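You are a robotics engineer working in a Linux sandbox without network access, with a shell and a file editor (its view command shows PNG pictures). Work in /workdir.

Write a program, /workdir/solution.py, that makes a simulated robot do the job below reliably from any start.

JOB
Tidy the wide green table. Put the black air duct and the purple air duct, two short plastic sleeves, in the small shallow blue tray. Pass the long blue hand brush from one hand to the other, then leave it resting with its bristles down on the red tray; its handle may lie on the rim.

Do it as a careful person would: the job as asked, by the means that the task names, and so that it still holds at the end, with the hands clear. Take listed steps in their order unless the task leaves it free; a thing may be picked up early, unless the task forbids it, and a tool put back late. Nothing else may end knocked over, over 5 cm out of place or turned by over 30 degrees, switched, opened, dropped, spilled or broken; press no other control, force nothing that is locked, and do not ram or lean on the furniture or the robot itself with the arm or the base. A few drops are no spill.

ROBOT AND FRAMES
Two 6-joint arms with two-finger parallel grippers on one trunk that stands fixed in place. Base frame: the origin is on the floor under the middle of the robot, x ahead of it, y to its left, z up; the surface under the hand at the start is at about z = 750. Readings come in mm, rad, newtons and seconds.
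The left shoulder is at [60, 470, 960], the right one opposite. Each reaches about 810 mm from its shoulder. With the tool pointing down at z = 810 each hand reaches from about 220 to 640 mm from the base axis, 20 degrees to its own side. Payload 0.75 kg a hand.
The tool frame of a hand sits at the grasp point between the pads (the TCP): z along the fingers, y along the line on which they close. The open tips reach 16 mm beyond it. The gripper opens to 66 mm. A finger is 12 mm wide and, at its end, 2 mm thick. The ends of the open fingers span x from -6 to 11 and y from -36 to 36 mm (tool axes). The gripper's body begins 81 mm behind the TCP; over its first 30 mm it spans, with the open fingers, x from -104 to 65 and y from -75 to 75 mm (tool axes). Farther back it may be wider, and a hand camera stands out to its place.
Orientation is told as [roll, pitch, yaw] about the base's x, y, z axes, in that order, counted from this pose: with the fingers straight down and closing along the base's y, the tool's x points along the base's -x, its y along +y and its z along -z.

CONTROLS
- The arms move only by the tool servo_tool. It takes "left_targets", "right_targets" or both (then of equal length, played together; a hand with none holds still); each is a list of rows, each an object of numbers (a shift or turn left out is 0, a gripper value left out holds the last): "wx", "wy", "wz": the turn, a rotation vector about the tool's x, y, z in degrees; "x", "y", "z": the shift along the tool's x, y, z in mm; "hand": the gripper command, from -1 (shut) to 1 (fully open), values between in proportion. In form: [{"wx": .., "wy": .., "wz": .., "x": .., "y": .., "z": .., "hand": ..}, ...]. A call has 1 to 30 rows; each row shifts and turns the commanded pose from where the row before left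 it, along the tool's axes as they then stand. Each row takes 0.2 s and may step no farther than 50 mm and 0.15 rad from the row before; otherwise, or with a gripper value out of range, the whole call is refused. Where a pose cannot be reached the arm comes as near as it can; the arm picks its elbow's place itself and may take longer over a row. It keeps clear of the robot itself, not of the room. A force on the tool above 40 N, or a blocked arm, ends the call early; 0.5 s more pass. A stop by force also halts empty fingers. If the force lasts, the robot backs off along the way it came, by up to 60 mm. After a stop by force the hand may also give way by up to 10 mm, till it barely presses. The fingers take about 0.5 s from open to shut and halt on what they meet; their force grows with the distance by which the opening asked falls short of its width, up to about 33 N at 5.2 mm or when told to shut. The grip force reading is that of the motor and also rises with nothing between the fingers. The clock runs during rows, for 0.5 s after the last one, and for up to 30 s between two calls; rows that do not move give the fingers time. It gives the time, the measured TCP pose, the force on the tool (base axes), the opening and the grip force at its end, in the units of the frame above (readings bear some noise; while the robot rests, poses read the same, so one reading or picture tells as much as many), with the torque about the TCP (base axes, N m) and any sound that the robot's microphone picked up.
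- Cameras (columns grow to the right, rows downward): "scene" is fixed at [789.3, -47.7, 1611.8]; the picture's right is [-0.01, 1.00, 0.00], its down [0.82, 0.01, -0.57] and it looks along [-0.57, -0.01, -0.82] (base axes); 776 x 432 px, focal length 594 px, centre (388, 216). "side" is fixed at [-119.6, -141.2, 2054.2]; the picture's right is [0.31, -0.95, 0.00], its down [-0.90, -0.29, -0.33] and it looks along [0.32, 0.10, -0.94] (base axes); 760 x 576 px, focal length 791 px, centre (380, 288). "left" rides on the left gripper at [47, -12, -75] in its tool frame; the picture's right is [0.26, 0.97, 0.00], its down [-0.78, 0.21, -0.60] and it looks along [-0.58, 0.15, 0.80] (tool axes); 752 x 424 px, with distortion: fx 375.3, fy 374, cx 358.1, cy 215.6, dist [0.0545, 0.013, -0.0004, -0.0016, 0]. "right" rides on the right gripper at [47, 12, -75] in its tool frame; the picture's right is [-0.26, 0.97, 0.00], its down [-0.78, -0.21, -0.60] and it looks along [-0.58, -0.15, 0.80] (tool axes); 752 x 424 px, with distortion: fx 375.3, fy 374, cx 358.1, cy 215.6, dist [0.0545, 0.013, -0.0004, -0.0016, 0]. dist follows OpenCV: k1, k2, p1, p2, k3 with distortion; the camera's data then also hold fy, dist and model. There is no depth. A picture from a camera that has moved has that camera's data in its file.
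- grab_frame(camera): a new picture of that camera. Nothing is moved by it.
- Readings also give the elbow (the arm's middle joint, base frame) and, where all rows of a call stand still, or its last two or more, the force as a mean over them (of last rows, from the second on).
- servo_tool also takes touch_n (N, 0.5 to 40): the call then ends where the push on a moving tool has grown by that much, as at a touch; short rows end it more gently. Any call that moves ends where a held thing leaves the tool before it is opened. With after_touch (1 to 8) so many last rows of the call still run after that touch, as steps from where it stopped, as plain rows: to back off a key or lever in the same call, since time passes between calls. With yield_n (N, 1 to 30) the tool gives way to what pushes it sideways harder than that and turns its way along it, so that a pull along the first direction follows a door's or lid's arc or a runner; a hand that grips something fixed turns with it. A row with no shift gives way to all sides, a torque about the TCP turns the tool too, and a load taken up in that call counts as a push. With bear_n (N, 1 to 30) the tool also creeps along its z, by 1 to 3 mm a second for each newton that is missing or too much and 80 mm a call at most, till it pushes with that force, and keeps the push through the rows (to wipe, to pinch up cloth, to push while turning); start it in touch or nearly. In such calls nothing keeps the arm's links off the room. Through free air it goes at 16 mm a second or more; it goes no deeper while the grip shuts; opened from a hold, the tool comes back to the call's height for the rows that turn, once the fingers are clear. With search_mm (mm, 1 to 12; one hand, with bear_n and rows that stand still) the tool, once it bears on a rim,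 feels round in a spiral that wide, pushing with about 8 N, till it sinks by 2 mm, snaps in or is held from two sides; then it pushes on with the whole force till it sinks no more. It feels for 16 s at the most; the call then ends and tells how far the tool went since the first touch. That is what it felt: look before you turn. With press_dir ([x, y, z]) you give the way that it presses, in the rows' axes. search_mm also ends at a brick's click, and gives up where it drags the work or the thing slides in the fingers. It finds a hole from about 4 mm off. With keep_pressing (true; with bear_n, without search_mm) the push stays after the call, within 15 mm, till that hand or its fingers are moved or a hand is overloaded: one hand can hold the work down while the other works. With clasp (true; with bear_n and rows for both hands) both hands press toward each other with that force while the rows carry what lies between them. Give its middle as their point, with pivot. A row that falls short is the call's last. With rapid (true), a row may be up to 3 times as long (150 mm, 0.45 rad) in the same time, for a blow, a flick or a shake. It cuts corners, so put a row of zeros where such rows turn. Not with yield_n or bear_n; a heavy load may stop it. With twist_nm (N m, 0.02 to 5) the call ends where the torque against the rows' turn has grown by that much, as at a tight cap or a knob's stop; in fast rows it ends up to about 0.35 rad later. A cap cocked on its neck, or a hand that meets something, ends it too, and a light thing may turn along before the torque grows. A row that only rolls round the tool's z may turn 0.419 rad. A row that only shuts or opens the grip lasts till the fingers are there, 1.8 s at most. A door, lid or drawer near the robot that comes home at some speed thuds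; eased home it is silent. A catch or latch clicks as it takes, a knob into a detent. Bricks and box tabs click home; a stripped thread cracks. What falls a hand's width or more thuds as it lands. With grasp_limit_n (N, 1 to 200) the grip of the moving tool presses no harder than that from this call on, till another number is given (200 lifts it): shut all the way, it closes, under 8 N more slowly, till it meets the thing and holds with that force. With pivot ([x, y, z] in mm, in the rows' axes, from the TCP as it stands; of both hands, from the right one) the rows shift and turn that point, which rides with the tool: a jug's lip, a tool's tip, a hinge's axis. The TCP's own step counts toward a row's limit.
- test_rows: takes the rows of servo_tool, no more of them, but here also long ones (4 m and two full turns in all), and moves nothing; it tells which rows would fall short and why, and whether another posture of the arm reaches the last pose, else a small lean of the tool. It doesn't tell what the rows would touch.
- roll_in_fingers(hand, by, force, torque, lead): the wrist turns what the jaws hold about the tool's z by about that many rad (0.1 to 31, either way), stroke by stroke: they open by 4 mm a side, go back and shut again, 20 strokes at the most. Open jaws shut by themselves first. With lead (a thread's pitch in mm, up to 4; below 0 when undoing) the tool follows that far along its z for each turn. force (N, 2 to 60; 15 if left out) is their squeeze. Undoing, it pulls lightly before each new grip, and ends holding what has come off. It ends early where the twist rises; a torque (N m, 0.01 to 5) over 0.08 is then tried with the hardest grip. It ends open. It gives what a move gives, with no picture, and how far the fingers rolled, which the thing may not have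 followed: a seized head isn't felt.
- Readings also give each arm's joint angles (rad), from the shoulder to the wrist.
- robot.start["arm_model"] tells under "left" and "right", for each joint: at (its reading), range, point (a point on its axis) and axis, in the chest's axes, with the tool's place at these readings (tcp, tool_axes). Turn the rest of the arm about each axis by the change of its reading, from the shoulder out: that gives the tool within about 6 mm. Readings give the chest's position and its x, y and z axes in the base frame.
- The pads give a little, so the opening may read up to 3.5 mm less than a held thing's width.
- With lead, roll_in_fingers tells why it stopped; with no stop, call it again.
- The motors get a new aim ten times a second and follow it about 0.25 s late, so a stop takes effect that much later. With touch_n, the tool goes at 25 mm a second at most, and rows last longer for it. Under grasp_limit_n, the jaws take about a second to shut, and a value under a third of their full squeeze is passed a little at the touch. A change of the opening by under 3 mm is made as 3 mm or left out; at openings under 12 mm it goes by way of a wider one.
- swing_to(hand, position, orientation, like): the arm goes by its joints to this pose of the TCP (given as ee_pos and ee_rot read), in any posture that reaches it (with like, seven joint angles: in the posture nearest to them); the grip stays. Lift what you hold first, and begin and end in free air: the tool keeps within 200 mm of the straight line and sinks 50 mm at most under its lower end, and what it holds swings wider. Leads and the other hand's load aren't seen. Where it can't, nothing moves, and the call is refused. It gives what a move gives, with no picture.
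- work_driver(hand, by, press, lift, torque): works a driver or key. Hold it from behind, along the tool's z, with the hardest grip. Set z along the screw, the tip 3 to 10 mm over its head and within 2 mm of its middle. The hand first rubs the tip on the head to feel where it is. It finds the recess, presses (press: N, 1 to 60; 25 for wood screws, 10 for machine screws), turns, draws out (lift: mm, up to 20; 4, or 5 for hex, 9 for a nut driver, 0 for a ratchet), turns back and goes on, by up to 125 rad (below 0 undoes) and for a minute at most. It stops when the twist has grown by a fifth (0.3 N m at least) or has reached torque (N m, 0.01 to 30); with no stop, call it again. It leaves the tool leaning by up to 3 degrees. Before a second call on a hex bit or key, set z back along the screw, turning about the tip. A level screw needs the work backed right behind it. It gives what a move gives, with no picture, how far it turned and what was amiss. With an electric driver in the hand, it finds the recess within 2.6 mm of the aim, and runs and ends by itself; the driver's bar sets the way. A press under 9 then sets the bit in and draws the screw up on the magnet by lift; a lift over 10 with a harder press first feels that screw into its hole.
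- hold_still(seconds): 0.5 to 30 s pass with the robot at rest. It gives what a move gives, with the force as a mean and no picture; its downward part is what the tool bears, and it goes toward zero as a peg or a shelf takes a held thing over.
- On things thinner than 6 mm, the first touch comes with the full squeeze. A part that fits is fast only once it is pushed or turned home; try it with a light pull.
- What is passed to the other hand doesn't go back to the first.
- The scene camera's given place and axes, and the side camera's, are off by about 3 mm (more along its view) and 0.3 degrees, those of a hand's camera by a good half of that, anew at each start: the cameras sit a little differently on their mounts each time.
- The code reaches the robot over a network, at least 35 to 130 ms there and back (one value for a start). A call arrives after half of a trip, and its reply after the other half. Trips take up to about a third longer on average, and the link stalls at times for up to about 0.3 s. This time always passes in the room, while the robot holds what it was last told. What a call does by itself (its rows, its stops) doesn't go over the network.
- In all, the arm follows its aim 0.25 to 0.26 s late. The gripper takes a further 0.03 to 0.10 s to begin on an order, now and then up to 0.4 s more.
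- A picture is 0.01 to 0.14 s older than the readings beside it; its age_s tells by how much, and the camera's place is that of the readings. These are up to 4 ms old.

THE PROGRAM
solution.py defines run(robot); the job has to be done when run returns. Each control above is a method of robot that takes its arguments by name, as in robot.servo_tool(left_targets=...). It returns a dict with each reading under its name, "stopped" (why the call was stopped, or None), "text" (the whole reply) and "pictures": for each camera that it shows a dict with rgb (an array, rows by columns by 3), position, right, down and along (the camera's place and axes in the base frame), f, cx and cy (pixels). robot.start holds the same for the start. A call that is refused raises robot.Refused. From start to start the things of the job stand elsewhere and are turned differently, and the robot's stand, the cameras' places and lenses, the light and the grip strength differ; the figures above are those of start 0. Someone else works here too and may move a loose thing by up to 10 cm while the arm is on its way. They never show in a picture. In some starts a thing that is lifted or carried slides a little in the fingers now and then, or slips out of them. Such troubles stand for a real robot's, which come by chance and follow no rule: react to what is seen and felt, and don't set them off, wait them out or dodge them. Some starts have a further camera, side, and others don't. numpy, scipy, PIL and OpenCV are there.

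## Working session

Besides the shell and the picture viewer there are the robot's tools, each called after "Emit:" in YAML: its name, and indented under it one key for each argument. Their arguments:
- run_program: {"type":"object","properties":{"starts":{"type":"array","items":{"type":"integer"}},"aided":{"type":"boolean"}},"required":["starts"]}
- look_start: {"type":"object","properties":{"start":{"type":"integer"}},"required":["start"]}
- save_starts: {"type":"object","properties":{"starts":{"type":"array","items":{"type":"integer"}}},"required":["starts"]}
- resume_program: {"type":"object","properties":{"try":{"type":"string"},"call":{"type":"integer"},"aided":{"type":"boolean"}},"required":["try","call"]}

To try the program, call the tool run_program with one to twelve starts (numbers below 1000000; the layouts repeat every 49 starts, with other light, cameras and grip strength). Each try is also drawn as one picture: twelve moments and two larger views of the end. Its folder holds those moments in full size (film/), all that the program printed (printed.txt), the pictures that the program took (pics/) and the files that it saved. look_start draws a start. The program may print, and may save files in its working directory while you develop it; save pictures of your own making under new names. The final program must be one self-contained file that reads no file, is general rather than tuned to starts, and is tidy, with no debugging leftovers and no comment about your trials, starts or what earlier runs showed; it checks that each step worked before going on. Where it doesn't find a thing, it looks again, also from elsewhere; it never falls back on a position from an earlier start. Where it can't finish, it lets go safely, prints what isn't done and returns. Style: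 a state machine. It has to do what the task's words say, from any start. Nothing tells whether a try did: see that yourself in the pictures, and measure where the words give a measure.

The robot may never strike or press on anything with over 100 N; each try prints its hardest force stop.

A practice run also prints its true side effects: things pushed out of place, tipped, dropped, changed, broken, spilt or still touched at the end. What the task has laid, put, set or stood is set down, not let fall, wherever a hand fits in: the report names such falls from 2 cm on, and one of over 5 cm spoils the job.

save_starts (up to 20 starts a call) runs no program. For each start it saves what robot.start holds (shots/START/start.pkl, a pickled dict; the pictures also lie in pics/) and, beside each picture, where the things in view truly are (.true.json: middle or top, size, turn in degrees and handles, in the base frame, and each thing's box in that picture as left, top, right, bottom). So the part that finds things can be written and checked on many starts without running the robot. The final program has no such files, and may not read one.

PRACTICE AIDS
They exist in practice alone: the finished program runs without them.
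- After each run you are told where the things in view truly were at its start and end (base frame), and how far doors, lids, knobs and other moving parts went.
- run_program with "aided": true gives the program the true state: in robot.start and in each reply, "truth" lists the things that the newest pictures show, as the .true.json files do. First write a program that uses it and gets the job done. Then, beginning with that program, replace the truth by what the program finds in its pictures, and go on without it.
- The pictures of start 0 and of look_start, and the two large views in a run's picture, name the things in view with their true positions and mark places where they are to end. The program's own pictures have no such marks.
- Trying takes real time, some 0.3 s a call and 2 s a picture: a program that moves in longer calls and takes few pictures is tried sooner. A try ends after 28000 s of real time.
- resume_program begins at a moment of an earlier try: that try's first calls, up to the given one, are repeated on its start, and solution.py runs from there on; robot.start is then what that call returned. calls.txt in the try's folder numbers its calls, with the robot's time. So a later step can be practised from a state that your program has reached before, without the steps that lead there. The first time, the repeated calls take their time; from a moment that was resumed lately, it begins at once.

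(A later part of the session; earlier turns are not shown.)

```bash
    return least


class World:
    """The things' poses and the arms, kept up to date from the pictures and the readings."""

    def __init__(self, robot):
        self.robot = robot
        self.things = make_things()
        self.arms = {side: Arm(robot, side, self.note) for side in ("left", "right")}
        self.fixed = [c for c in ("scene", "side") if c in robot.start["pictures"]]
        self.camera_poses = {}
        self.cells = np.stack(np.meshgrid(np.arange(*WORK_AREA[:2], 8.0), np.arange(*WORK_AREA[2:], 8.0),
                                          [TABLE_Z + 20], indexing="ij"), -1)[:, :, 0]
        self.white = np.zeros(self.cells.shape[:2], np.uint8)
        self.clutter_away = np.full(self.white.shape, 100.0, np.float32)
        self.near_edge = math.inf   # the table is known to reach this near to the robot

    def note(self, reply):
        for arm in self.arms.values():
            arm.update(reply)

    def other(self, arm):
        return next(a for a in self.arms.values() if a is not arm)

    def holder(self, thing):
        return next((arm for arm in self.arms.values() if arm.load is thing), None)

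    def resting(self):
        return [t for t in self.things.values() if t.pose is not None and not self.holder(t)]

    def in_the_way(self, thing=None):
        """The bodies of the resting things but this one."""
        return [(s, t.pose, 1.0) for t in self.resting() if t is not thing for s in t.obstacle]

    def obstacles(self, but=None):
        return self.in_the_way(but) + [(PLATFORM, np.eye(4), 0.0)]

    def around(self, arm):
        """All that this arm has to keep clear of, the other arm and its load included."""
        other = self.other(arm)
        load = [(s, other.pose @ other.grip, 0.0) for s in other.load.obstacle] if other.load else []
        return self.obstacles() + other.bodies(0.0) + load

    def support(self, points):
        """The height of the table or the tray under each point."""
        height = np.full(len(points), TABLE_Z)
        for tray in self.resting():
            if tray.size:
                inset = tray.inset(points)
                height += np.where(inset > TRAY_RIM, TRAY_FLOOR, tray.size[2]) * (inset > 0)
        return height

    def settled(self, thing, middle, attitude):
        """The pose in which a thing comes to rest with its middle over a point, tipping lengthwise as it must."""
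        across = np.cross(UP, attitude[:, 0 if thing.period or abs(attitude[2, 2]) > 0.5 else 2])
        poses = []
        for pitch in np.radians(np.arange(-30, 31, 3)):
            axes = turn(unit(across) * pitch) @ attitude
            T = pose(middle - axes @ thing.middle, axes)
            points = carry(T, thing.points)
            poses.append(shifted(T, UP * (self.support(points) - points[:, 2]).max()))
        return min(poses, key=lambda T: carry(T, thing.middle)[2])

    def note_clutter(self, view):
        """Marks where this picture shows the white parts that are no business of the job."""
        cells = self.cells.reshape(-1, 3)
        at = view.project(cells)
        known = view.inside(at)
        known[known] = ~view.blocked(cells[known], self.in_the_way())
        if known.any():
            self.white.reshape(-1)[known] = sample(view.maps["white"], at[known]) > 0.5
        solid = cv2.morphologyEx(self.white, cv2.MORPH_OPEN, np.ones((2, 2), np.uint8))
        self.clutter_away = 8.0 * np.minimum(cv2.distanceTransform(1 - solid, cv2.DIST_L2, 3), 12) - 4

    def clutter_gap(self, points):
        at = np.clip((points[:, :2] - self.cells[0, 0, :2]) / 8, 0, np.array(self.white.shape) - 1)
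        return np.maximum(sample(self.clutter_away, at[:, ::-1]), points[:, 2] - TABLE_Z - CLUTTER_HEIGHT).min()

    def view(self, camera):
        picture = self.robot.grab_frame(camera=camera)["pictures"][camera]
        view = View(picture)
        view.standing = [(PLATFORM, np.eye(4), 0.0)]
        for arm in self.arms.values():
            if arm.side == camera:
                arm.see_at(view.pose @ inverse(arm.camera))
                view.pose = arm.pose @ arm.camera
                view.riding = [(s, inverse(arm.camera) @ T, 1.5) for s, T in hand_bodies(arm.opening, with_palm=False)]
            else:
                view.standing += arm.bodies(4.0)
        view.pose = self.camera_poses.get(camera, view.pose)
        return view

    def loads(self, but=None):
        """The bodies of the held things but this one."""
        return [(s, arm.pose @ arm.grip, 4.0) for arm in self.arms.values()
                if arm.load and arm.load is not but for s in arm.load.obstacle]

    def refine(self, view, thing, T, reaches, spread):
        """Fits one thing to a picture, from the pose T on."""
        guess = Guess(thing.shape, T, spread)
        guess.hiders = self.in_the_way(thing) + self.loads(thing)
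        jiggle(view, guess)
        fit(view, [guess], RIGID, reaches)
        return guess

    def ways_to_lie(self, view, thing, T):
        """The poses in which a thing may lie if it shows about where it would at T."""
        if not thing.askew:
            return [T]
        eye, poses = view.pose[:3, 3], []
        ray = carry(T, thing.middle * (0, 0, 1)) - eye
        for attitude in thing.attitudes:
            attitude = turn(UP * yaw_of(T) * bool(thing.period)) @ attitude
            for height in TABLE_Z + np.arange(18, 130, 20):
                middle = eye + ray * (height - eye[2]) / ray[2] + attitude[:, 0] * thing.middle[0]
                rest = self.settled(thing, middle, attitude)
                if abs(carry(rest, thing.middle * (0, 0, 1))[2] - height) < 12:
                    poses.append(rest)
        return poses

    def seek(self, view, thing):
        """Seeks a thing all over a picture: its pose and how surely it is there, or None."""
        places = search(view, thing, self.in_the_way(thing) + self.loads(thing))
        if thing.askew and thing.pose is not None:
            places.append((thing.pose, 0.7))
        best = None
        for place, score in places:
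            for T in self.ways_to_lie(view, thing, place):
                guess = self.refine(view, thing, T, (10, 6, 4, 3), at_rest(thing, T, 12.0, 0.12))
                merit = (score if not thing.askew else score ** 0.3) * guess.closeness
                self.debug_seek(thing, place, score, guess)  # DEV
                shunned = any(distance(guess.pose, wrong) < 25 for wrong in thing.not_at)
                if guess.confirmed() and score * guess.share > 0.2 and not shunned and (not best or merit > best[1]):
                    best = guess.pose, merit
        return best

    def track(self, view, holder, shift, angle):
        """Finds how a thing now sits in the fingers; tells whether the picture shows it there."""
        thing, T = holder.load, holder.pose @ holder.grip
        guess = self.refine(view, thing, T, (16, 10, 6, 4, 3), in_fingers(holder.pose, T, shift, angle))
        if guess.confirmed():
            holder.grip = inverse(holder.pose) @ guess.pose
        thing.pose = holder.pose @ holder.grip
        return guess

    def survey(self, things):
        """Checks these things with the fixed cameras, and seeks those that are not where they were."""
        views = {camera: self.view(camera) for camera in self.fixed}
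        for thing in things:
            if self.holder(thing):
                guess = self.track(views["scene"], self.holder(thing), 2.0, 0.02)
                self.debug(views["scene"], [guess], None, "held")  # DEV
                continue
            if thing.pose is not None:
                spread = at_rest(thing, thing.pose, 10.0, 0.06)
                checks = [self.refine(view, thing, thing.pose, (5, 3, 3), spread) for view in views.values()]
                best = max(checks, key=lambda g: g.seen * g.confirmed())
                if best.confirmed() and offset(best.pose, thing.pose, 80) > 9:
                    thing.pose = best.pose
                if best.confirmed() or not any(g.refuted() for g in checks):
                    continue
            found = [s for s in (self.seek(view, thing) for view in views.values()) if s]
            thing.pose = max(found, key=lambda s: s[1])[0] if found else None
        for camera, view in views.items():
            guesses = [Guess(t.shape, t.pose, at_rest(t, t.pose, 1.5, 0.01)) for t in self.resting() if not t.askew]
            align(view, guesses, 0.015)
            fit(view, guesses, loose(4.0, 0.005), (6, 4, 3))
            if sum(g.confirmed() for g in guesses) >= 2:
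                self.camera_poses[camera] = view.pose
            self.note_clutter(view)
            self.debug(view, guesses + [Guess(t.shape, t.pose, RIGID) for t in self.resting() if t.askew], None, camera)  # DEV

    def look(self, arm, target=None, anew=False):
        """Takes a picture with a hand's camera, to learn the hand's true pose and the things' poses.

        Tells whether the target is there: True, False, or None where the picture leaves it open.
        """
        view = self.view(arm.side)
        expected = view.pose
        widest, play = (0.05, loose(4.0, 0.02)) if arm.skew_known else (0.17, loose(9.0, 0.05))
        guesses = {t: Guess(t.shape, t.pose, at_rest(t, t.pose, 3.0, 0.02)) for t in self.resting() if not t.askew}
        askew = [t for t in self.resting() if t.askew]
        for guess in guesses.values():
            guess.hiders = self.loads() + [(s, t.pose, 4.0) for t in askew for s in t.obstacle]
        align(view, list(guesses.values()), widest)
        fit(view, list(guesses.values()), play, (16, 12, 8, 5, 3))
        marks = {t: g for t, g in guesses.items() if g.confirmed()}
        if not marks:
            view.pose = expected
        if target and not (target in marks or target.askew or self.holder(target)):
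            found = self.seek(view, target)
            if found:
                marks[target] = guesses[target] = Guess(target.shape, found[0], at_rest(target, found[0], 6.0, 0.05))
        if marks:
            fit(view, list(marks.values()), play, (4, 3, 3), expected)
            arm.skew = step_between(arm.reading, view.pose @ inverse(arm.camera))
            arm.skew_known = True
        for thing, guess in marks.items():
            thing.pose = guess.pose
        if target and target.askew and not self.holder(target):
            found = self.seek(view, target) if anew else None
            T = found[0] if found else target.pose
            if T is not None:
                guesses[target] = self.refine(view, target, T, (10, 6, 4, 3), at_rest(target, T, 5.0, 0.05))
                target.pose = guesses[target].pose if guesses[target].confirmed() else target.pose
        for holder in self.arms.values():
            if holder.load:
                guesses[holder.load] = self.track(view, holder, *((1.0, 0.01) if holder is arm else (5.0, 0.03)))
        if not self.loads():
            self.note_clutter(view)
        self.debug(view, list(guesses.values()), arm)  # DEV
        guess = guesses.get(target)
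        return None if guess is None else True if guess.confirmed() else False if guess.refuted() else None

    def travel(self, arm, goal):
        """Takes a hand to a pose, as low as the things and the other arm allow."""
        bodies, pace = self.around(arm), 24.0 if arm.load else 40.0

        def room(T):
            points = arm.points(T)
            return min(gap(points, bodies), self.clutter_gap(points), points[:, 2].min() - TABLE_Z)

        def raised(T, level):
            return shifted(T, UP * max(level - T[2, 3], 0.0))

        def routes():
            for level in min(arm.pose[2, 3], goal[2, 3]) + np.array([0, 15, 30, 45, 60, 80, 100, 130, 170, 220]):
                start, end = raised(arm.pose, level), raised(goal, level)
                for path in arm.ways(arm.link.solve(arm.as_read(start), arm.q), end, pace):
                    yield min(room(T) for T in [start] + [arm.pose_at(q) for q in path]), start, path, end

        best = None
        for route in routes():
            best = route if best is None or route[0] > best[0] + 2 else best
            if best[0] >= TRAVEL_ROOM:
                break
        _, start, path, end = best
        self.debug_route(arm, best)  # DEV
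        if start[2, 3] > arm.pose[2, 3] + 1:
            arm.move(start, pace / 2)
        arm.follow(path)
        if end[2, 3] > goal[2, 3] + 1:
            arm.move(goal, pace / 2)
E
cat > src/50_plans.py <<'E'
# ------------------------------------------------------------------ choosing grips and places
# Each plan is the cheapest of many options; costs stand for a stretched arm, little room and the like.

DUCT_WIDTH, HEAD_WIDTH, NECK_WIDTH = 2 * DUCT_RADIUS, 2 * HEAD_HALF_WIDTH, 2 * HANDLE_RADIUS
MOST_COST = 70.0   # a plan that costs more is not worth trying
STAND_OFF = 36.0   # how far short of a grip the hand takes its last look
MEETING_Z = TABLE_Z + RED_TRAY[2] + 32


class Grip:
    """A way to hold a thing: the tool's pose in the thing's frame, and the width between the pads."""

    def __init__(self, point, axes, depth, width, cost, sag=0.0, end=None):
        self.pose = pose(np.asarray(point, float) - axes @ (0.5, 0.0, 15.0 - depth), axes)
        self.width, self.cost = width, cost
        self.sag = sag   # the angle by which the thing may sink
        self.end = end   # the brush's end toward which the hand leans


def cheapest(options, further_cost, limit=MOST_COST):
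    """The option of the least total cost, from (first cost, option) pairs: (cost, option), or (inf, None)."""
    best = math.inf, None
    for cost, option in sorted(options, key=lambda pair: pair[0]):
        if cost >= limit:
            break
        cost += further_cost(option)
        if cost < limit:
            best, limit = (cost, option), cost
    return best


def crowding(world, points, but=None):
    """The cost of the hand's points being near other things; inf where they are in one."""
    room = min(gap(points, world.in_the_way(but)), gap(points, [(PLATFORM, np.eye(4), 0.0)]) - 3)
    if room < -5 or (points[:, 2] - TABLE_Z).min() < 2:
        return math.inf
    return short_of(room, 9, 2.5) + short_of(world.clutter_gap(points), 10, 8)


def duct_grips(duct):
    """Grips across the sleeve, from above, however the duct lies."""
    axis, back = duct.pose[:3, 2], duct.pose[:3, :3].T
    yaws = math.atan2(axis[1], axis[0]) + np.radians(np.arange(-180, 180, 15))
    for yaw, lean in product(yaws, (-20, 0, 10, 20, 30, 40, 48)):
        axes = tool_axes(yaw, math.radians(lean))
        if abs(axes[:, 1] @ axis) < 0.2:
            yield Grip((0, 0, 13 + 3.5 * axis[2]), back @ axes, 8.0, DUCT_WIDTH, (lean / 25) ** 2 + (lean < 0))


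def brush_grips():
    """Each hand takes one end of the brush and leans away from the other.

    The head's flat sides hold it the better, the nearer to its balance point. In a grip on the
    neck the handle's end bears against the hand; that grip may come from the side, too.
    """
    grips = []
    for end, inward, places, leans in (("front", 0.0, (-112, -95, -75, -55), range(0, 61, 10)),
                                       ("rear", math.pi, (5, -15, -35), (0, 11, 22))):
        for x, lean, roll in product(places, leans, (np.eye(3), HALF_TURN)):
            cost = ((x - BRUSH_BALANCE) / 48) ** 4 + ((lean - 15) / 30) ** 2
            axes = tool_axes(inward, math.radians(lean)) @ roll
            grips.append(Grip((x, 0, 52), axes, 13.0, HEAD_WIDTH, cost, 0.06 + abs(x - BRUSH_BALANCE) / 900, end))
    for (x, lean), tilt in product(((40, 30), (48, 38), (54, 43)), (0, -15, 15, -30, 30, -45, 45, -72, 72, -88, 88)):
        axes = turn((math.radians(tilt), 0, 0)) @ tool_axes(math.pi, math.radians(lean))
        depth = 13.0 if abs(tilt) < 60 else 8.0
        grips.append(Grip(handle_axis(x), axes, depth, NECK_WIDTH, 4 + abs(tilt) / 10, 0.16, "rear"))
    return grips


BRUSH_GRIPS = brush_grips()


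def fetch_opening(world, thing, grip):
    """The cost of reaching round a thing, and the opening that leaves most room inside and outside the fingers."""
    def cost(opening):
        points = hand_points(opening)
        way_in = np.vstack([carry(thing.pose @ grip.pose, points - (0, 0, back)) for back in (0, STAND_OFF / 2)])
        return crowding(world, way_in, thing)

    openings = [min(grip.width + 2 * side, FULL_OPENING) for side in (10.5, 7, 4.5, 3)]
    return cheapest([(short_of((o - grip.width) / 2, 10, 2.5), o) for o in openings], cost)


def fetch_options(arm, thing):
    """The grips on a thing that the arm reaches, each with its first cost."""
    grips = BRUSH_GRIPS if thing.name == "brush" else duct_grips(thing)
    options = [(g.cost + arm.strain(thing.pose @ g.pose), g) for g in grips]
    return [(cost, g) for cost, g in options if cost < math.inf]


def wrist_turned(arm, T):
    """The cost of a wrist that is turned far from its middle."""
    q = arm.link.solve(arm.as_read(T))
    return (q[5] / 1.3) ** 2 + (q[3] / 0.8) ** 2


def plan_duct_fetch(world, arm, duct):
    """The cost and the grip with which this hand picks a duct up."""
    options = [(cost + wrist_turned(arm, duct.pose @ g.pose), g) for cost, g in fetch_options(arm, duct)]
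    return cheapest(options, lambda grip: fetch_opening(world, duct, grip)[0])


def plan_place(world, arm, thing, held, width, places, further_cost):
    """The cheapest of these places for a thing, held with the tool at this pose in its frame."""
    costs, poses = (np.array(column) for column in zip(*places))
    points = hand_points(width + 10)

    def further(T):
        cost = arm.twist(T @ held)
        cost += further_cost(T) if cost < math.inf else 0
        return cost + (crowding(world, carry(T @ held, points), thing) if cost < math.inf else 0)

    return cheapest(zip(costs + arm.stretch(poses @ held), poses), further)


def attitudes_to_set_down(thing, lay):
    """How a thing may be set down, with a cost each: upright, or a duct also inverted or as it lay."""
    return [(0.0, np.eye(3))] + [(4.0, UPSIDE_DOWN), (10.0, lay[:3, :3])] * (not thing.period)


def plan_stow(world, arm, alone):
    """Where the held duct is to stand in the tray; while it is alone there, it leaves room for the other."""
    tray, duct, held = world.things["blue tray"], arm.load, inverse(arm.grip)
    others = [(s, t.pose, 0.0) for t in world.resting() if t is not tray for s in t.obstacle]
    places = [(cost + (abs(along) - 33) ** 2 / 40, duct.set_on(tray.pose @ standing(along, 0, yaw, TRAY_FLOOR), attitude))
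              for along in ((-33, 33) if alone else (-42, -33, -24, 24, 33, 42))
              for yaw in np.radians(np.arange(0, 360, 15))
              for cost, attitude in attitudes_to_set_down(duct, arm.pose @ arm.grip)]

    def further(T):
        room = gap(carry(T, duct.points), others)
        return math.inf if room < 1 else short_of(room, 12, 3) + wrist_turned(arm, T @ held)

    return plan_place(world, arm, duct, held, DUCT_WIDTH, places, further)[1]


def brush_rests():
    """The poses, in the red tray's frame, in which the bristles stand on its floor and the handle lies on its rim."""
    inner = np.array(RED_TRAY[:2]) / 2 - TRAY_RIM
    head = box(HEAD_FRONT, HEAD_REAR, -HEAD_HALF_WIDTH, HEAD_HALF_WIDTH, 0, 0)
    toe = np.array([HEAD_FRONT + 4, 0, 0])
    rests = []
    for yaw, across, front in product(np.radians(np.arange(-30, 31, 7.5)), range(-45, 46, 15), (-97, -88, -75, -60, -50)):
        start = np.array([front, across, TRAY_FLOOR])
        to_rim = min((np.sign(d) * side - p) / d for d, side, p in zip(heading(yaw), inner, start) if abs(d) > 1e-6)
        crossing = to_rim + toe[0]
        rise = RED_TRAY[2] - TRAY_FLOOR - (handle_axis(crossing)[2] - HANDLE_RADIUS - 0.5)
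        T = pose(start, turn(UP * yaw) @ turn((0, -rise / to_rim, 0))) @ pose(-toe)
        room = (inner - np.abs(carry(T, head)[:, :2])).min()
        square = abs((start + to_rim * heading(yaw))[1]) < inner[1] - 22
        if room > 11 and square and 36 < crossing < 100:
            cost = short_of(room, 22, 6) + (np.linalg.norm(T[:2, 3]) / 60) ** 2 + (yaw / 0.5) ** 2
            rests += [(cost, T), (cost, pose(axes=HALF_TURN) @ T)]
    return rests


BRUSH_RESTS = brush_rests()


def plan_rest(world, arm, held, width):
    """The cost and the pose of the best rest for the brush, held with the tool at this pose in its frame."""
    tray, brush = world.things["red tray"], world.things["brush"]
    return plan_place(world, arm, brush, held, width, [(cost, tray.pose @ T) for cost, T in BRUSH_RESTS],
                      lambda T: short_of(world.clutter_gap(carry(T, brush.points)), 15, 8))


def laying_costs(world, arm):
    """Tells for a grip what it would cost this hand to lay the brush down with it."""
    return cache(lambda grip: plan_rest(world, arm, grip.pose, grip.width)[0] + 6 * (grip.width == NECK_WIDTH))


def hands_apart(giving, taking):
    """The cost of the two hands being near each other, at these poses in the brush's frame."""
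    if abs(giving[0, 3] - taking[0, 3]) < 50:
        return math.inf
    room = gap(carry(taking, hand_points(HEAD_WIDTH + 22)),
               [(s, giving @ T, 0.0) for s, T in hand_bodies(HEAD_WIDTH + 22)])
    return math.inf if room < 15 else short_of(room, 35, 10)


def plan_meeting(world, holds):
    """The cost and the pose of the brush where two hands meet; holds tells the tool's pose on it for each arm."""
    tray = world.things["red tray"].pose
    left, right = (holds[world.arms[side]] for side in ("left", "right"))
    toward_left = math.pi / 2 if left[0, 3] > right[0, 3] else -math.pi / 2
    steps = np.array(list(product((-60, -30, 0, 30), (-80, -40, 0, 40, 80), (-0.3, 0, 0.3))))
    poses = np.array([standing(tray[0, 3] - 35 + x, tray[1, 3] + 150 + y, toward_left + yaw, MEETING_Z)
                      for x, y, yaw in steps])
    costs = ((steps / (50, 70, 0.4)) ** 2).sum(1) + sum(arm.stretch(poses @ G) for arm, G in holds.items())

    def further(T):
        cost = sum(arm.twist(T @ G @ pose((0, 0, -back))) / 2 for arm, G in holds.items() for back in (0, 70))
        hands = np.vstack([carry(T @ G, hand_points(FULL_OPENING)) for G in holds.values()])
        return cost + (crowding(world, hands, world.things["brush"]) if cost < math.inf else 0)

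    return cheapest(zip(costs, poses), further, 30.0)


def plan_taking(world, giver, held, laying, limit=MOST_COST):
    """The cost and the grip for the hand that takes the brush from the giver's tool at this pose on it."""
    def further(grip):
        cost = laying(grip)
        cost += hands_apart(held, grip.pose) if cost < limit else 0
        return cost + (plan_meeting(world, {giver: held, world.other(giver): grip.pose})[0] if cost < limit else 0)

    return cheapest([(g.cost, g) for g in BRUSH_GRIPS if (g.end == "rear") == (g.pose[0, 3] > held[0, 3])],
                    further, limit)


def plan_brush_fetch(world, giver, limit):
    """The cost and the grip with which this hand picks the brush up for the other to take over and lay down."""
    brush, laying = world.things["brush"], laying_costs(world, world.other(giver))
    least = {end: cheapest([(g.cost, g) for g in BRUSH_GRIPS if g.end != end], laying, limit)[0]
             for end in ("front", "rear")}

    def further(grip):
        cost = fetch_opening(world, brush, grip)[0] - least[grip.end]
        return cost + (plan_taking(world, giver, grip.pose, laying, limit)[0] if cost < math.inf else 0)

    return cheapest([(cost + least[g.end], g) for cost, g in fetch_options(giver, brush)], further, limit)


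def plan_brush_refetch(world, arm, limit):
    """The cost and the grip with which this hand picks the brush up to lay it down itself."""
    brush, laying = world.things["brush"], laying_costs(world, arm)
    return cheapest(fetch_options(arm, brush), lambda grip: fetch_opening(world, brush, grip)[0] + laying(grip), limit)


def free_spots(world, thing, lay):
    """Places on the bare table, between the arms, with room all round for the thing; each with a cost."""
    bodies, places = world.obstacles(thing), []
    for x, y, yaw in product(range(230, 500, 30), range(-110, 200, 30), np.radians(np.arange(0, 360, 30))):
        for cost, attitude in attitudes_to_set_down(thing, lay):
            T = thing.set_on(standing(x, y, yaw), attitude)
            points = carry(T, thing.points)
            if points[points[:, 2] < TABLE_Z + 5, 0].min() > world.near_edge - 20:
                room = min(gap(points, bodies), world.clutter_gap(points))
                if room > 10:
                    places.append((cost + short_of(room, 40, 8) + ((x - 330) / 150) ** 2 + ((y - 30) / 70) ** 2, T))
    return sorted(places, key=lambda place: place[0])[:150]


def plan_spot(world, arm, thing, held, width, spots):
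    """The cost and the pose of the best of these spots for a thing, held with the tool at this pose in its frame."""
    return plan_place(world, arm, thing, held, width, spots, lambda T: 0.0) if spots else (math.inf, None)


def plan_shift(world, arm, thing, limit):
    """The cost and the grip with which this hand moves a thing to where it is easier to take."""
    spots = free_spots(world, thing, thing.pose)

    def further(grip):
        cost = fetch_opening(world, thing, grip)[0]
        return cost + (plan_spot(world, arm, thing, grip.pose, grip.width, spots)[0] if cost < math.inf else 0)

    return cheapest(fetch_options(arm, thing), further, limit)


def plan_view(world, arm, poses, points):
    """The cost and the pose of a hand, turned as one of these poses and back from it, that has the points in view."""
    bodies, points = world.around(arm), points[::max(len(points) // 40, 1)]
    views = [((aside / 60) ** 2 + ((back - 110) / 50) ** 2, T @ pose((aside, 0, -back)))
             for T, aside, back in product(poses, range(-60, 61, 20), (70, 100, 130))]
    return cheapest([(cost + 6 * (1 - arm.shows(V, points)), V) for cost, V in views],
                    lambda V: arm.strain(V) / 3 + short_of(gap(arm.points(V), bodies), 30, 5), 200.0)


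def plan_lookout(world, arm, points, height):
    """The cost and the pose of a hand that looks down on the points from about this height over them."""
    above = points.mean(axis=0) + UP * (height - 110)
    poses = [pose(above, tool_axes(yaw, lean)) for yaw in np.radians(np.arange(-90, 91, 30)) for lean in (-0.3, 0.1, 0.5)]
    return plan_view(world, arm, poses, points)
E
cat > src/60_job.py <<'E'
# ------------------------------------------------------------------ the job

MOST_SETBACKS = 14   # for each thing
MOST_STEPS = 400
FAIR_COST = 45.0     # where the plain way costs more, the thing is first moved to a better spot


class Job:
    """The state machine. Each state is a method that does one step, checks it and returns the next state."""

    def __init__(self, robot):
        self.robot, self.world = robot, World(robot)
        things = self.world.things
        self.left, self.right = (self.world.arms[side] for side in ("left", "right"))
        self.red, self.blue, self.brush = (things[name] for name in ("red tray", "blue tray", "brush"))
        self.ducts = [things["black duct"], things["purple duct"]]
        self.trays = {**dict.fromkeys(self.ducts, self.blue), self.brush: self.red}   # in the order of the job
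        self.setbacks = dict.fromkeys(self.trays, 0)
        self.done = set()         # the things that have been set down in their trays and seen there
        self.unseen = set()       # the things that lie askew and have not been looked at closely
        self.shifted = set()      # the things that have been moved to a better spot
        self.taker = None         # the hand that the brush has been passed to
        self.thing = self.ducts[0]
        self.arm = self.grip = None
        self.purpose = None       # the state that deals with the thing once it is held
        self.stopped_arm = None

    def run(self):
        state = self.survey
        for _ in range(MOST_STEPS):
            self.world.debug_state(self, state)  # DEV
            try:
                state = state()
            except Stopped as stop:
                self.stopped_arm, state = stop.arm, self.recover
            if state is None:
                break
        undone = [thing.name for thing in self.trays if thing not in self.done]
        print("Not done: " + ", ".join(undone) if undone else "The job is done.")

    # ---- steps that several states share

    def setback(self, state, weight=1):
        """Counts a failed step, and goes on with this state unless there have been too many."""
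        self.setbacks[self.thing] += weight
        return state if self.setbacks[self.thing] < MOST_SETBACKS else self.choose

    def park(self, arm):
        sign = 1 if arm is self.left else -1
        spot = pose((340, sign * 400, 980), tool_axes(-sign * 0.25))
        if not arm.load and distance(arm.pose, spot) > 30:
            self.world.travel(arm, spot)

    def lose(self, thing):
        """Forgets where a thing is and how it lies."""
        thing.pose, thing.askew = None, True
        self.unseen.add(thing)
        self.done.discard(thing)
        self.shifted.discard(thing)

    def look_down_on(self, points, height, thing):
        """Seeks a thing with the camera of the free hand that gets the better view of the points."""
        world = self.world
        plans = [(*plan_lookout(world, arm, points, height), arm) for arm in (self.left, self.right) if not arm.load]
        _, view, arm = min(plans, key=lambda plan: plan[0])
        if view is None:
            return None
        self.park(world.other(arm))
        arm.set_opening(FULL_OPENING)
        world.travel(arm, view)
        return world.look(arm, thing, anew=True)

    def back_off_to_view(self, arm, thing, T):
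        """Takes the hand to where it sees the thing, turned as T and back from it."""
        view = plan_view(self.world, arm, [T], carry(thing.pose, thing.points))[1]
        self.world.travel(arm, T @ pose((0, 0, -100)) if view is None else view)

    def reach_in(self, arm, thing, opening):
        """Brings the open fingers round the thing, looking on the way; tells whether they got there."""
        def goal(back=0.0):
            return thing.pose @ self.grip.pose @ pose((0, 0, -back))

        if abs(arm.opening - opening) > 2:
            arm.set_opening(opening)
        arm.move(goal(STAND_OFF + 6), within=8.0)
        for back in (STAND_OFF - 10, 0.0, 0.0):
            expected = goal()
            if self.world.look(arm, thing) is False or offset(goal(), expected, 60) > 15:
                return False
            if arm.miss(goal(back)) < 3.5:
                return True
            arm.move(goal(back), pace=9.0, within=2.0)
        if arm.miss(goal()) > 5:
            arm.troubles.append(goal())
            return False
        return True

    def take_hold(self, arm, thing, opening):
        """Reaches in and shuts the fingers; tells whether they hold the thing, and else draws them back."""
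        if self.reach_in(arm, thing, opening):
            arm.set_opening(0.0)
            if -6 < arm.opening - self.grip.width < 10:
                arm.load, arm.grip, arm.sag = thing, inverse(arm.pose) @ thing.pose, self.grip.sag
                return True
            arm.troubles.append(arm.pose)
            arm.set_opening(max(opening, arm.opening + 6))
        arm.draw_back(60)
        return False

    def let_go(self, arm, side):
        """Opens the fingers by so much a side and draws them back."""
        arm.load = None
        arm.set_opening(arm.opening + 2 * side)
        arm.draw_back(50)

    def hover(self, arm, place, over):
        """Carries the held thing to above a place, till all of it is higher than that."""
        goal = place @ inverse(arm.grip)
        lowest = arm.points(goal)[-len(arm.load.points):, 2].min()
        self.world.travel(arm, shifted(goal, UP * (over - lowest)))

    def set_down(self, arm, place, side):
        """Lowers the held thing onto its place and lets it go."""
        thing, goal = arm.load, place @ inverse(arm.grip)
        above = min(arm.pose[2, 3] - goal[2, 3], 30.0)
        arm.move(shifted(goal, UP * above), pace=10.0, within=3.0)
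        arm.move(shifted(goal, -1.5 * UP), pace=6.0)
        if arm.pose[2, 3] > goal[2, 3] + 3:
            arm.move(shifted(goal, -1.5 * UP), pace=6.0)
        thing.pose = shifted(place, (arm.pose - goal)[:3, 3] * (1, 1, 0))
        thing.askew = place[2, 2] < 0.9999
        self.let_go(arm, side)

    def in_its_tray(self, thing):
        """Tells whether a duct lies in the blue tray, or the brush has its bristles down in the red one."""
        tray = self.trays[thing]
        if thing.pose is None or tray.pose is None:
            return False
        points = carry(thing.pose, thing.points)
        if thing is self.brush:
            points = points[thing.points[:, 2] < 1]
        low = points[:, 2].min() < TABLE_Z + TRAY_FLOOR + 14
        return low and tray.inset(points).min() > 2 and (thing is not self.brush or thing.pose[2, 2] > 0.9)

    def tray_stays(self, arm, tray):
        """Looks at the tray below the held thing; tells whether it still stands where it was thought to."""
        expected = tray.pose
        self.world.survey([tray] + [arm.load] * (arm.load is self.brush))
        if tray.pose is not None:
            self.world.look(arm)
        if tray.pose is None or offset(tray.pose, expected, 80) > 15:
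            self.done -= {thing for thing in self.done if self.trays[thing] is tray}
            return False
        return arm.holds()

    # ---- the states

    def survey(self):
        """Finds the things with the fixed cameras."""
        world = self.world
        world.survey([thing for thing in world.things.values() if thing not in self.done and not world.holder(thing)])
        return self.choose

    def choose(self):
        """Decides what comes next."""
        waiting = [t for t in self.trays if t not in self.done and self.setbacks[t] < MOST_SETBACKS]
        for arm in (self.left, self.right):
            if arm.load and not arm.holds():
                self.stopped_arm = arm
                return self.recover
            if arm.load:
                self.thing, self.arm = arm.load, arm
                if arm.load not in waiting:
                    return self.put_aside
                return self.search if self.trays[arm.load].pose is None else self.purpose
        if not waiting:
            return self.check
        thing = self.thing = waiting[0]
        if thing.pose is None or self.trays[thing].pose is None:
            return self.search
        return self.study if thing in self.unseen else self.approach

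    def search(self):
        """Looks again with the arms out of the way, and then with a hand's camera along the table."""
        world = self.world
        missing = self.trays[self.thing] if self.trays[self.thing].pose is None else self.thing
        for arm in (self.left, self.right):
            self.park(arm)
        self.survey()
        if missing.pose is None and missing is self.thing and not missing.askew:
            self.lose(missing)
            self.survey()
        for y in (100, -100, 300, -300):
            if missing.pose is None:
                self.look_down_on(box(240, 480, y - 80, y + 80, TABLE_Z, TABLE_Z), 300, missing)
        if missing.pose is None:
            missing.not_at.clear()
        return self.setback(self.choose, 5 if missing.pose is None else 1)

    def study(self):
        """Looks closely at a thing that has fallen, to learn how it lies."""
        thing = self.thing
        place = thing.pose
        if self.look_down_on(carry(place, thing.points), 230 if thing is self.brush else 140, thing):
            self.unseen.discard(thing)
            return self.approach
        thing.not_at.append(place)
        self.lose(thing)
        return self.setback(self.choose)

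    def plan(self):
        """Chooses the hand and the grip for picking the thing up, and what is to follow."""
        world, thing = self.world, self.thing
        if thing is not self.brush:
            ways = [(self.left, self.stow, lambda arm, limit: plan_duct_fetch(world, arm, thing))]
        elif self.taker:
            ways = [(self.taker, self.lay, lambda arm, limit: plan_brush_refetch(world, arm, limit))]
        else:
            ways = [(arm, self.present, lambda arm, limit: plan_brush_fetch(world, arm, limit))
                    for arm in (self.left, self.right)]
        limit, self.grip = MOST_COST, None
        for arm, purpose, planner in ways:
            cost, grip = planner(arm, limit)
            world.debug_plans([(cost, grip, arm)])  # DEV
            if cost < limit:
                limit, self.arm, self.grip, self.purpose = cost, arm, grip, purpose
        if limit > FAIR_COST and not (self.grip and thing in self.shifted):
            for arm in [self.taker] if thing is self.brush and self.taker else [self.left, self.right]:
                cost, grip = plan_shift(world, arm, thing, limit)
                world.debug_plans([(cost, grip, arm)])  # DEV
                if cost < limit:
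                    limit, self.arm, self.grip, self.purpose = cost, arm, grip, self.shift

    def approach(self):
        """Takes a hand to where it sees the thing from near its grip."""
        world, thing = self.world, self.thing
        self.plan()
        if self.grip is None:
            self.lose(thing)
            return self.setback(self.choose, 4)
        self.park(world.other(self.arm))
        place = thing.pose
        self.back_off_to_view(self.arm, thing, place @ self.grip.pose)
        if not world.look(self.arm, thing):
            thing.not_at.append(place)
            self.arm.troubles.append(place @ self.grip.pose)
            thing.pose = None
            return self.setback(self.survey)
        if not thing.askew:
            world.near_edge = min(world.near_edge, carry(thing.pose, thing.middle)[0])
        return self.pick if offset(thing.pose, place, 100) < 22 else self.setback(self.approach, 0.5)

    def pick(self):
        """Takes hold of the thing and lifts it."""
        arm, thing = self.arm, self.thing
        opening = fetch_opening(self.world, thing, self.grip)[1]
        if opening is None or not self.take_hold(arm, thing, opening):
            return self.setback(self.approach)
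        thing.not_at.clear()
        arm.move(shifted(arm.pose, 15 * UP), pace=8.0)
        return self.choose

    def stow(self):
        """Sets the held duct down in the blue tray."""
        world, arm = self.world, self.arm
        others = [duct for duct in self.ducts if duct is not self.thing and self.in_its_tray(duct)]
        place = plan_stow(world, arm, alone=not others)
        if place is None:
            return self.setback(self.shift, 3)
        in_tray = inverse(self.blue.pose) @ place
        self.hover(arm, place, TABLE_Z + BLUE_TRAY[2] + 15)
        if not self.tray_stays(arm, self.blue):
            return self.setback(self.survey)
        self.set_down(arm, self.blue.pose @ in_tray, 4.5)
        return self.verify

    def present(self):
        """Holds the brush out to the other hand."""
        world, giver = self.world, self.arm
        held, taker = inverse(giver.grip), world.other(giver)
        grip = plan_taking(world, giver, held, laying_costs(world, taker))[1]
        if grip is None:
            return self.setback(self.shift, 3)
        self.grip = grip
        world.travel(giver, plan_meeting(world, {giver: held, taker: grip.pose})[1] @ held)
        world.look(giver)
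        world.survey([self.brush])
        return self.take_over if giver.holds() else self.choose

    def take_over(self):
        """The other hand takes hold of the brush, and the first lets go."""
        world, giver, brush = self.world, self.arm, self.brush
        taker = world.other(giver)
        self.back_off_to_view(taker, brush, brush.pose @ self.grip.pose)
        if not (world.look(taker, brush) and giver.holds() and self.take_hold(taker, brush, self.grip.width + 22)):
            self.park(taker)
            return self.setback(self.choose)
        self.arm, self.purpose = taker, self.lay
        self.let_go(giver, 11)
        if taker.holds():
            self.taker = taker
            self.park(giver)
            world.look(taker)
            world.survey([brush])
        return self.choose

    def lay(self):
        """Lays the held brush down with its bristles in the red tray."""
        world, arm = self.world, self.arm
        self.taker = arm
        self.park(world.other(arm))
        place = plan_rest(world, arm, inverse(arm.grip), self.grip.width)[1]
        if place is None:
            return self.setback(self.shift, 3)
        in_tray = inverse(self.red.pose) @ place
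        self.hover(arm, place, TABLE_Z + RED_TRAY[2] + 14)
        if not self.tray_stays(arm, self.red):
            return self.setback(self.survey)
        self.set_down(arm, self.red.pose @ in_tray, 7)
        return self.verify

    def verify(self):
        """Makes sure that the thing which was set down rests in its tray."""
        world, arm, thing = self.world, self.arm, self.thing
        self.back_off_to_view(arm, thing, arm.pose @ pose((0, 0, 40)))
        seen = world.look(arm, thing)
        if not seen or not self.in_its_tray(thing):
            thing.askew = True
            seen = self.look_down_on(carry(thing.pose, thing.points), 230 if thing is self.brush else 140, thing)
        if not seen:
            self.lose(thing)
        elif self.in_its_tray(thing):
            self.done.add(thing)
            return self.choose
        return self.setback(self.choose, 2)

    def shift(self):
        """Sets the held thing down on a free part of the table."""
        world, arm, thing = self.world, self.arm, self.thing
        spots = free_spots(world, thing, arm.pose @ arm.grip)
        place = plan_spot(world, arm, thing, inverse(arm.grip), arm.opening, spots)[1]
        if place is None:
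            return self.setback(self.choose, MOST_SETBACKS)
        self.hover(arm, place, TABLE_Z + 20)
        world.look(arm)
        self.set_down(arm, place, 7)
        self.shifted.add(thing)
        return self.setback(self.choose)

    def recover(self):
        """After a move has been stopped: notes what has fallen, and gets the hand clear."""
        world, arm = self.world, self.stopped_arm
        self.setbacks[self.thing] += 1
        world.note(self.robot.hold_still(seconds=1.0))
        fallen = [hand for hand in (self.left, self.right) if hand.load and not hand.holds()]
        for hand in fallen:
            self.lose(hand.load)
            hand.load = None
        if not fallen:
            arm.troubles.append(arm.pose)
        if self.setbacks[self.thing] > 2 * MOST_SETBACKS:
            return None
        if arm.load:
            arm.move(shifted(arm.pose, 15 * UP), pace=8.0)
            return self.choose
        arm.set_opening(arm.opening + 10)
        arm.draw_back(40)
        for hand in (self.left, self.right):
            self.park(hand)
        return self.survey

    def put_aside(self):
        """Gives the held thing up: it is set down on a free spot, or else on whatever is below it."""
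        arm = self.arm
        if self.setbacks[self.thing] < MOST_SETBACKS + 4:
            self.shift()
        if arm.load:
            lowest = carry(arm.pose @ arm.grip, arm.load.points)
            drop = (lowest[:, 2] - self.world.support(lowest)).min()
            arm.move(shifted(arm.pose, -drop * UP), pace=6.0)
            arm.load.pose, arm.load.askew = arm.pose @ arm.grip, True
            self.let_go(arm, 7)
        return self.choose

    def check(self):
        """Takes the hands away and makes sure that everything is still in its tray."""
        world = self.world
        for arm in (self.left, self.right):
            self.park(arm)
        places = {thing: thing.pose for thing in self.done}
        world.survey([self.red, self.blue] + list(self.done))
        for thing, place in places.items():
            if not self.in_its_tray(thing):
                self.thing, thing.pose, thing.askew = thing, place, True
                height = 230 if thing is self.brush else 140
                if not (self.look_down_on(carry(place, thing.points), height, thing) and self.in_its_tray(thing)):
                    self.lose(thing)
                    return self.setback(self.choose, 2)
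        for arm in (self.left, self.right):
            self.park(arm)
        return None


def run(robot):
    Job(robot).run()
E
cat >> dev/hooks.py <<'E'
def _lag(self, lag, likely):
    if np.abs(lag - likely).max() > 0.012: log('lag', self.side, I(1000 * lag), I(1000 * likely), I(self.way))
Arm.debug_lag = _lag
def _seek(self, thing, place, score, g):
    if DEV.get('seek'): log('  seek', I(place[:3, 3]), f'{score:.2f}', tell(thing.name, g.pose), 'z', I(10 * g.pose[:3, 2]), f'{g.seen}/{g.telling}/{g.in_view} c{g.closeness:.2f}')
World.debug_seek = _seek
E
sed -i 's/{g.seen}\/{g.in_view}{/{g.seen}\/{g.telling}{/; s/if g.in_view: names.append/if g.in_view or not g.whole: names.append/' dev/hooks.py
python3 - <<'E'
exec(open('/workdir/dev/sub.py').read())
sub('dev/t_plan.py',"World.debug=lambda *a:None","World.debug=World.debug_seek=lambda *a:None")
sub('src/20_models.py','def hand_points(opening):','@cache\ndef hand_points(opening):')
E
python3 build.py; export OMP_NUM_THREADS=1 OPENBLAS_NUM_THREADS=1; (python3 dev/t_plan.py "[0,1,2,3,4,5,6,8,11,12,14,19,22,25]" > /tmp/a.txt & python3 dev/t_plan.py "[26,27,29,31,32,33,38,40,41,44,45,47]" > /tmp/b.txt; wait); cat /tmp/a.txt /tmp/b.txt
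```

```text
1889 lines dev
0: l 15.9 41r30Nr-45 c6 sp120>-56f20F sp199 y90 | r 29.2 41r30Nr-45 c6 sp117>-97f40F sp34 y-68 |  25s
1: l 24.8 55r43Nr15 c16 sp44>-56f10F sp225 y90 | r 9.0 6r11F c2 sp287>-97f40F sp51 y-75 |  10s
2: l 23.8 -114f40F c5 sp23>-14r11F sp146 y90 | r 20.2 -56f10F c0 sp271>55r43Nr-15 sp34 y97 |  6s
3: l 31.0 -76f50N c28 sp122>-14r22F sp124 y90 | r 14.2 6r11F c7 sp308>-97f40F sp50 y-75 |  28s
4: l inf | r 20.2 -56f10F c0 sp296>55r43Nr-15 sp33 y97 |  4s
5: l 6.9 55r43Nr-15 c0 sp57>-56f10F sp174 y90 | r 51.6 -55f10N c0 sp308>58r43Nr-72 sp44 y90 |  1s
6: l 15.4 41r30Nr-30 c7 sp62>-56f30F sp104 y-90 | r 48.8 -56f10F c29 sp289>55r43Nr-15 sp34 y97 |  17s
8: l 20.4 -113f60N c11 sp123>-15r22N sp151 y-90 | r 27.3 -56f0F c12 sp160>55r43Nr-15 sp45 y105 |  19s
11: l 21.5 -97f40F c8 sp25>-14r22F sp90 y90 | r 13.2 -56f10F c0 sp245>55r43Nr-15 sp64 y105 |  10s
12: l 15.4 41r30Nr-30 c7 sp62>-56f30F sp104 y-90 | r 48.9 -56f10F c29 sp289>55r43Nr-15 sp33 y97 |  16s
14: l 17.4 41r30Nr-15 c11 sp112>-56f30F sp258 y90 | r 27.0 49r38N c16 sp65>-97f40F sp51 y-75 |  24s
19: l 10.8 55r43Nr-15 c0 sp38>-56f10F sp205 y90 | r 20.2 -56f10F c0 sp353>55r43Nr-15 sp33 y97 |  5s
22: l inf | r 23.8 -36r0N c7 sp385>55r43Nr-15 sp48 y105 |  16s
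25: l 19.1 41r30Nr-15 c11 sp159>-56f30F sp235 y90 | r 27.4 49r38Nr-15 c12 sp31>-76f30F sp56 y-75 |  27s
26: l 12.3 55r43Nr15 c6 sp63>-56f10F sp250 y90 | r 22.4 -56f0F c7 sp349>55r43Nr-15 sp48 y105 |  12s
27: l 22.3 -97f40F c13 sp34>-14r22F sp90 y90 | r 13.2 -56f10F c0 sp233>55r43Nr-15 sp64 y105 |  11s
29: l 12.0 58r43Nr72 c0 sp200>-55f10N sp224 y90 | r 16.0 -96f10F c2 sp249>49r38N sp60 y97 |  28s
31: l 25.5 55r43N c16 sp36>-56f10F sp249 y90 | r 28.5 -36r0N c12 sp359>55r43Nr-15 sp48 y105 |  13s
32: l 44.7 -113f30F c36 sp49>-14r22F sp160 y90 | r 39.1 41r30Nr-30 c9 sp371>-97f40F sp20 y-75 |  11s
33: l 15.9 41r30Nr-45 c6 sp120>-56f20F sp199 y90 | r 29.2 41r30Nr-45 c6 sp117>-97f40F sp34 y-68 |  28s
38: l inf | r 59.1 -56f0F c7 sp251>58r43Nr-72 sp44 y90 |  2s
40: l 31.7 55r43Nr15 c25 sp147>-56f10F sp265 y90 | r 36.2 55r43Nr15 c25 sp51>-77f40F sp55 y-90 |  12s
41: l 15.8 41r30Nr30 c8 sp135>-56f30F sp235 y90 | r 15.3 -113f10F c4 sp314>6r22F sp43 y97 |  23s
44: l 43.9 -97f50F c34 sp39>-14r11F sp146 y90 | r 20.2 -56f10F c0 sp298>55r43Nr-15 sp34 y97 |  4s
45: l 16.0 41r30Nr-45 c6 sp168>-56f20F sp175 y90 | r 21.9 41r30Nr-45 c6 sp69>-96f30F sp48 y-75 |  28s
47: l 51.9 -96f30F c39 sp25>6r22F sp109 y90 | r 9.1 6r11F c2 sp374>-97f40F sp50 y-75 |  11s
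```

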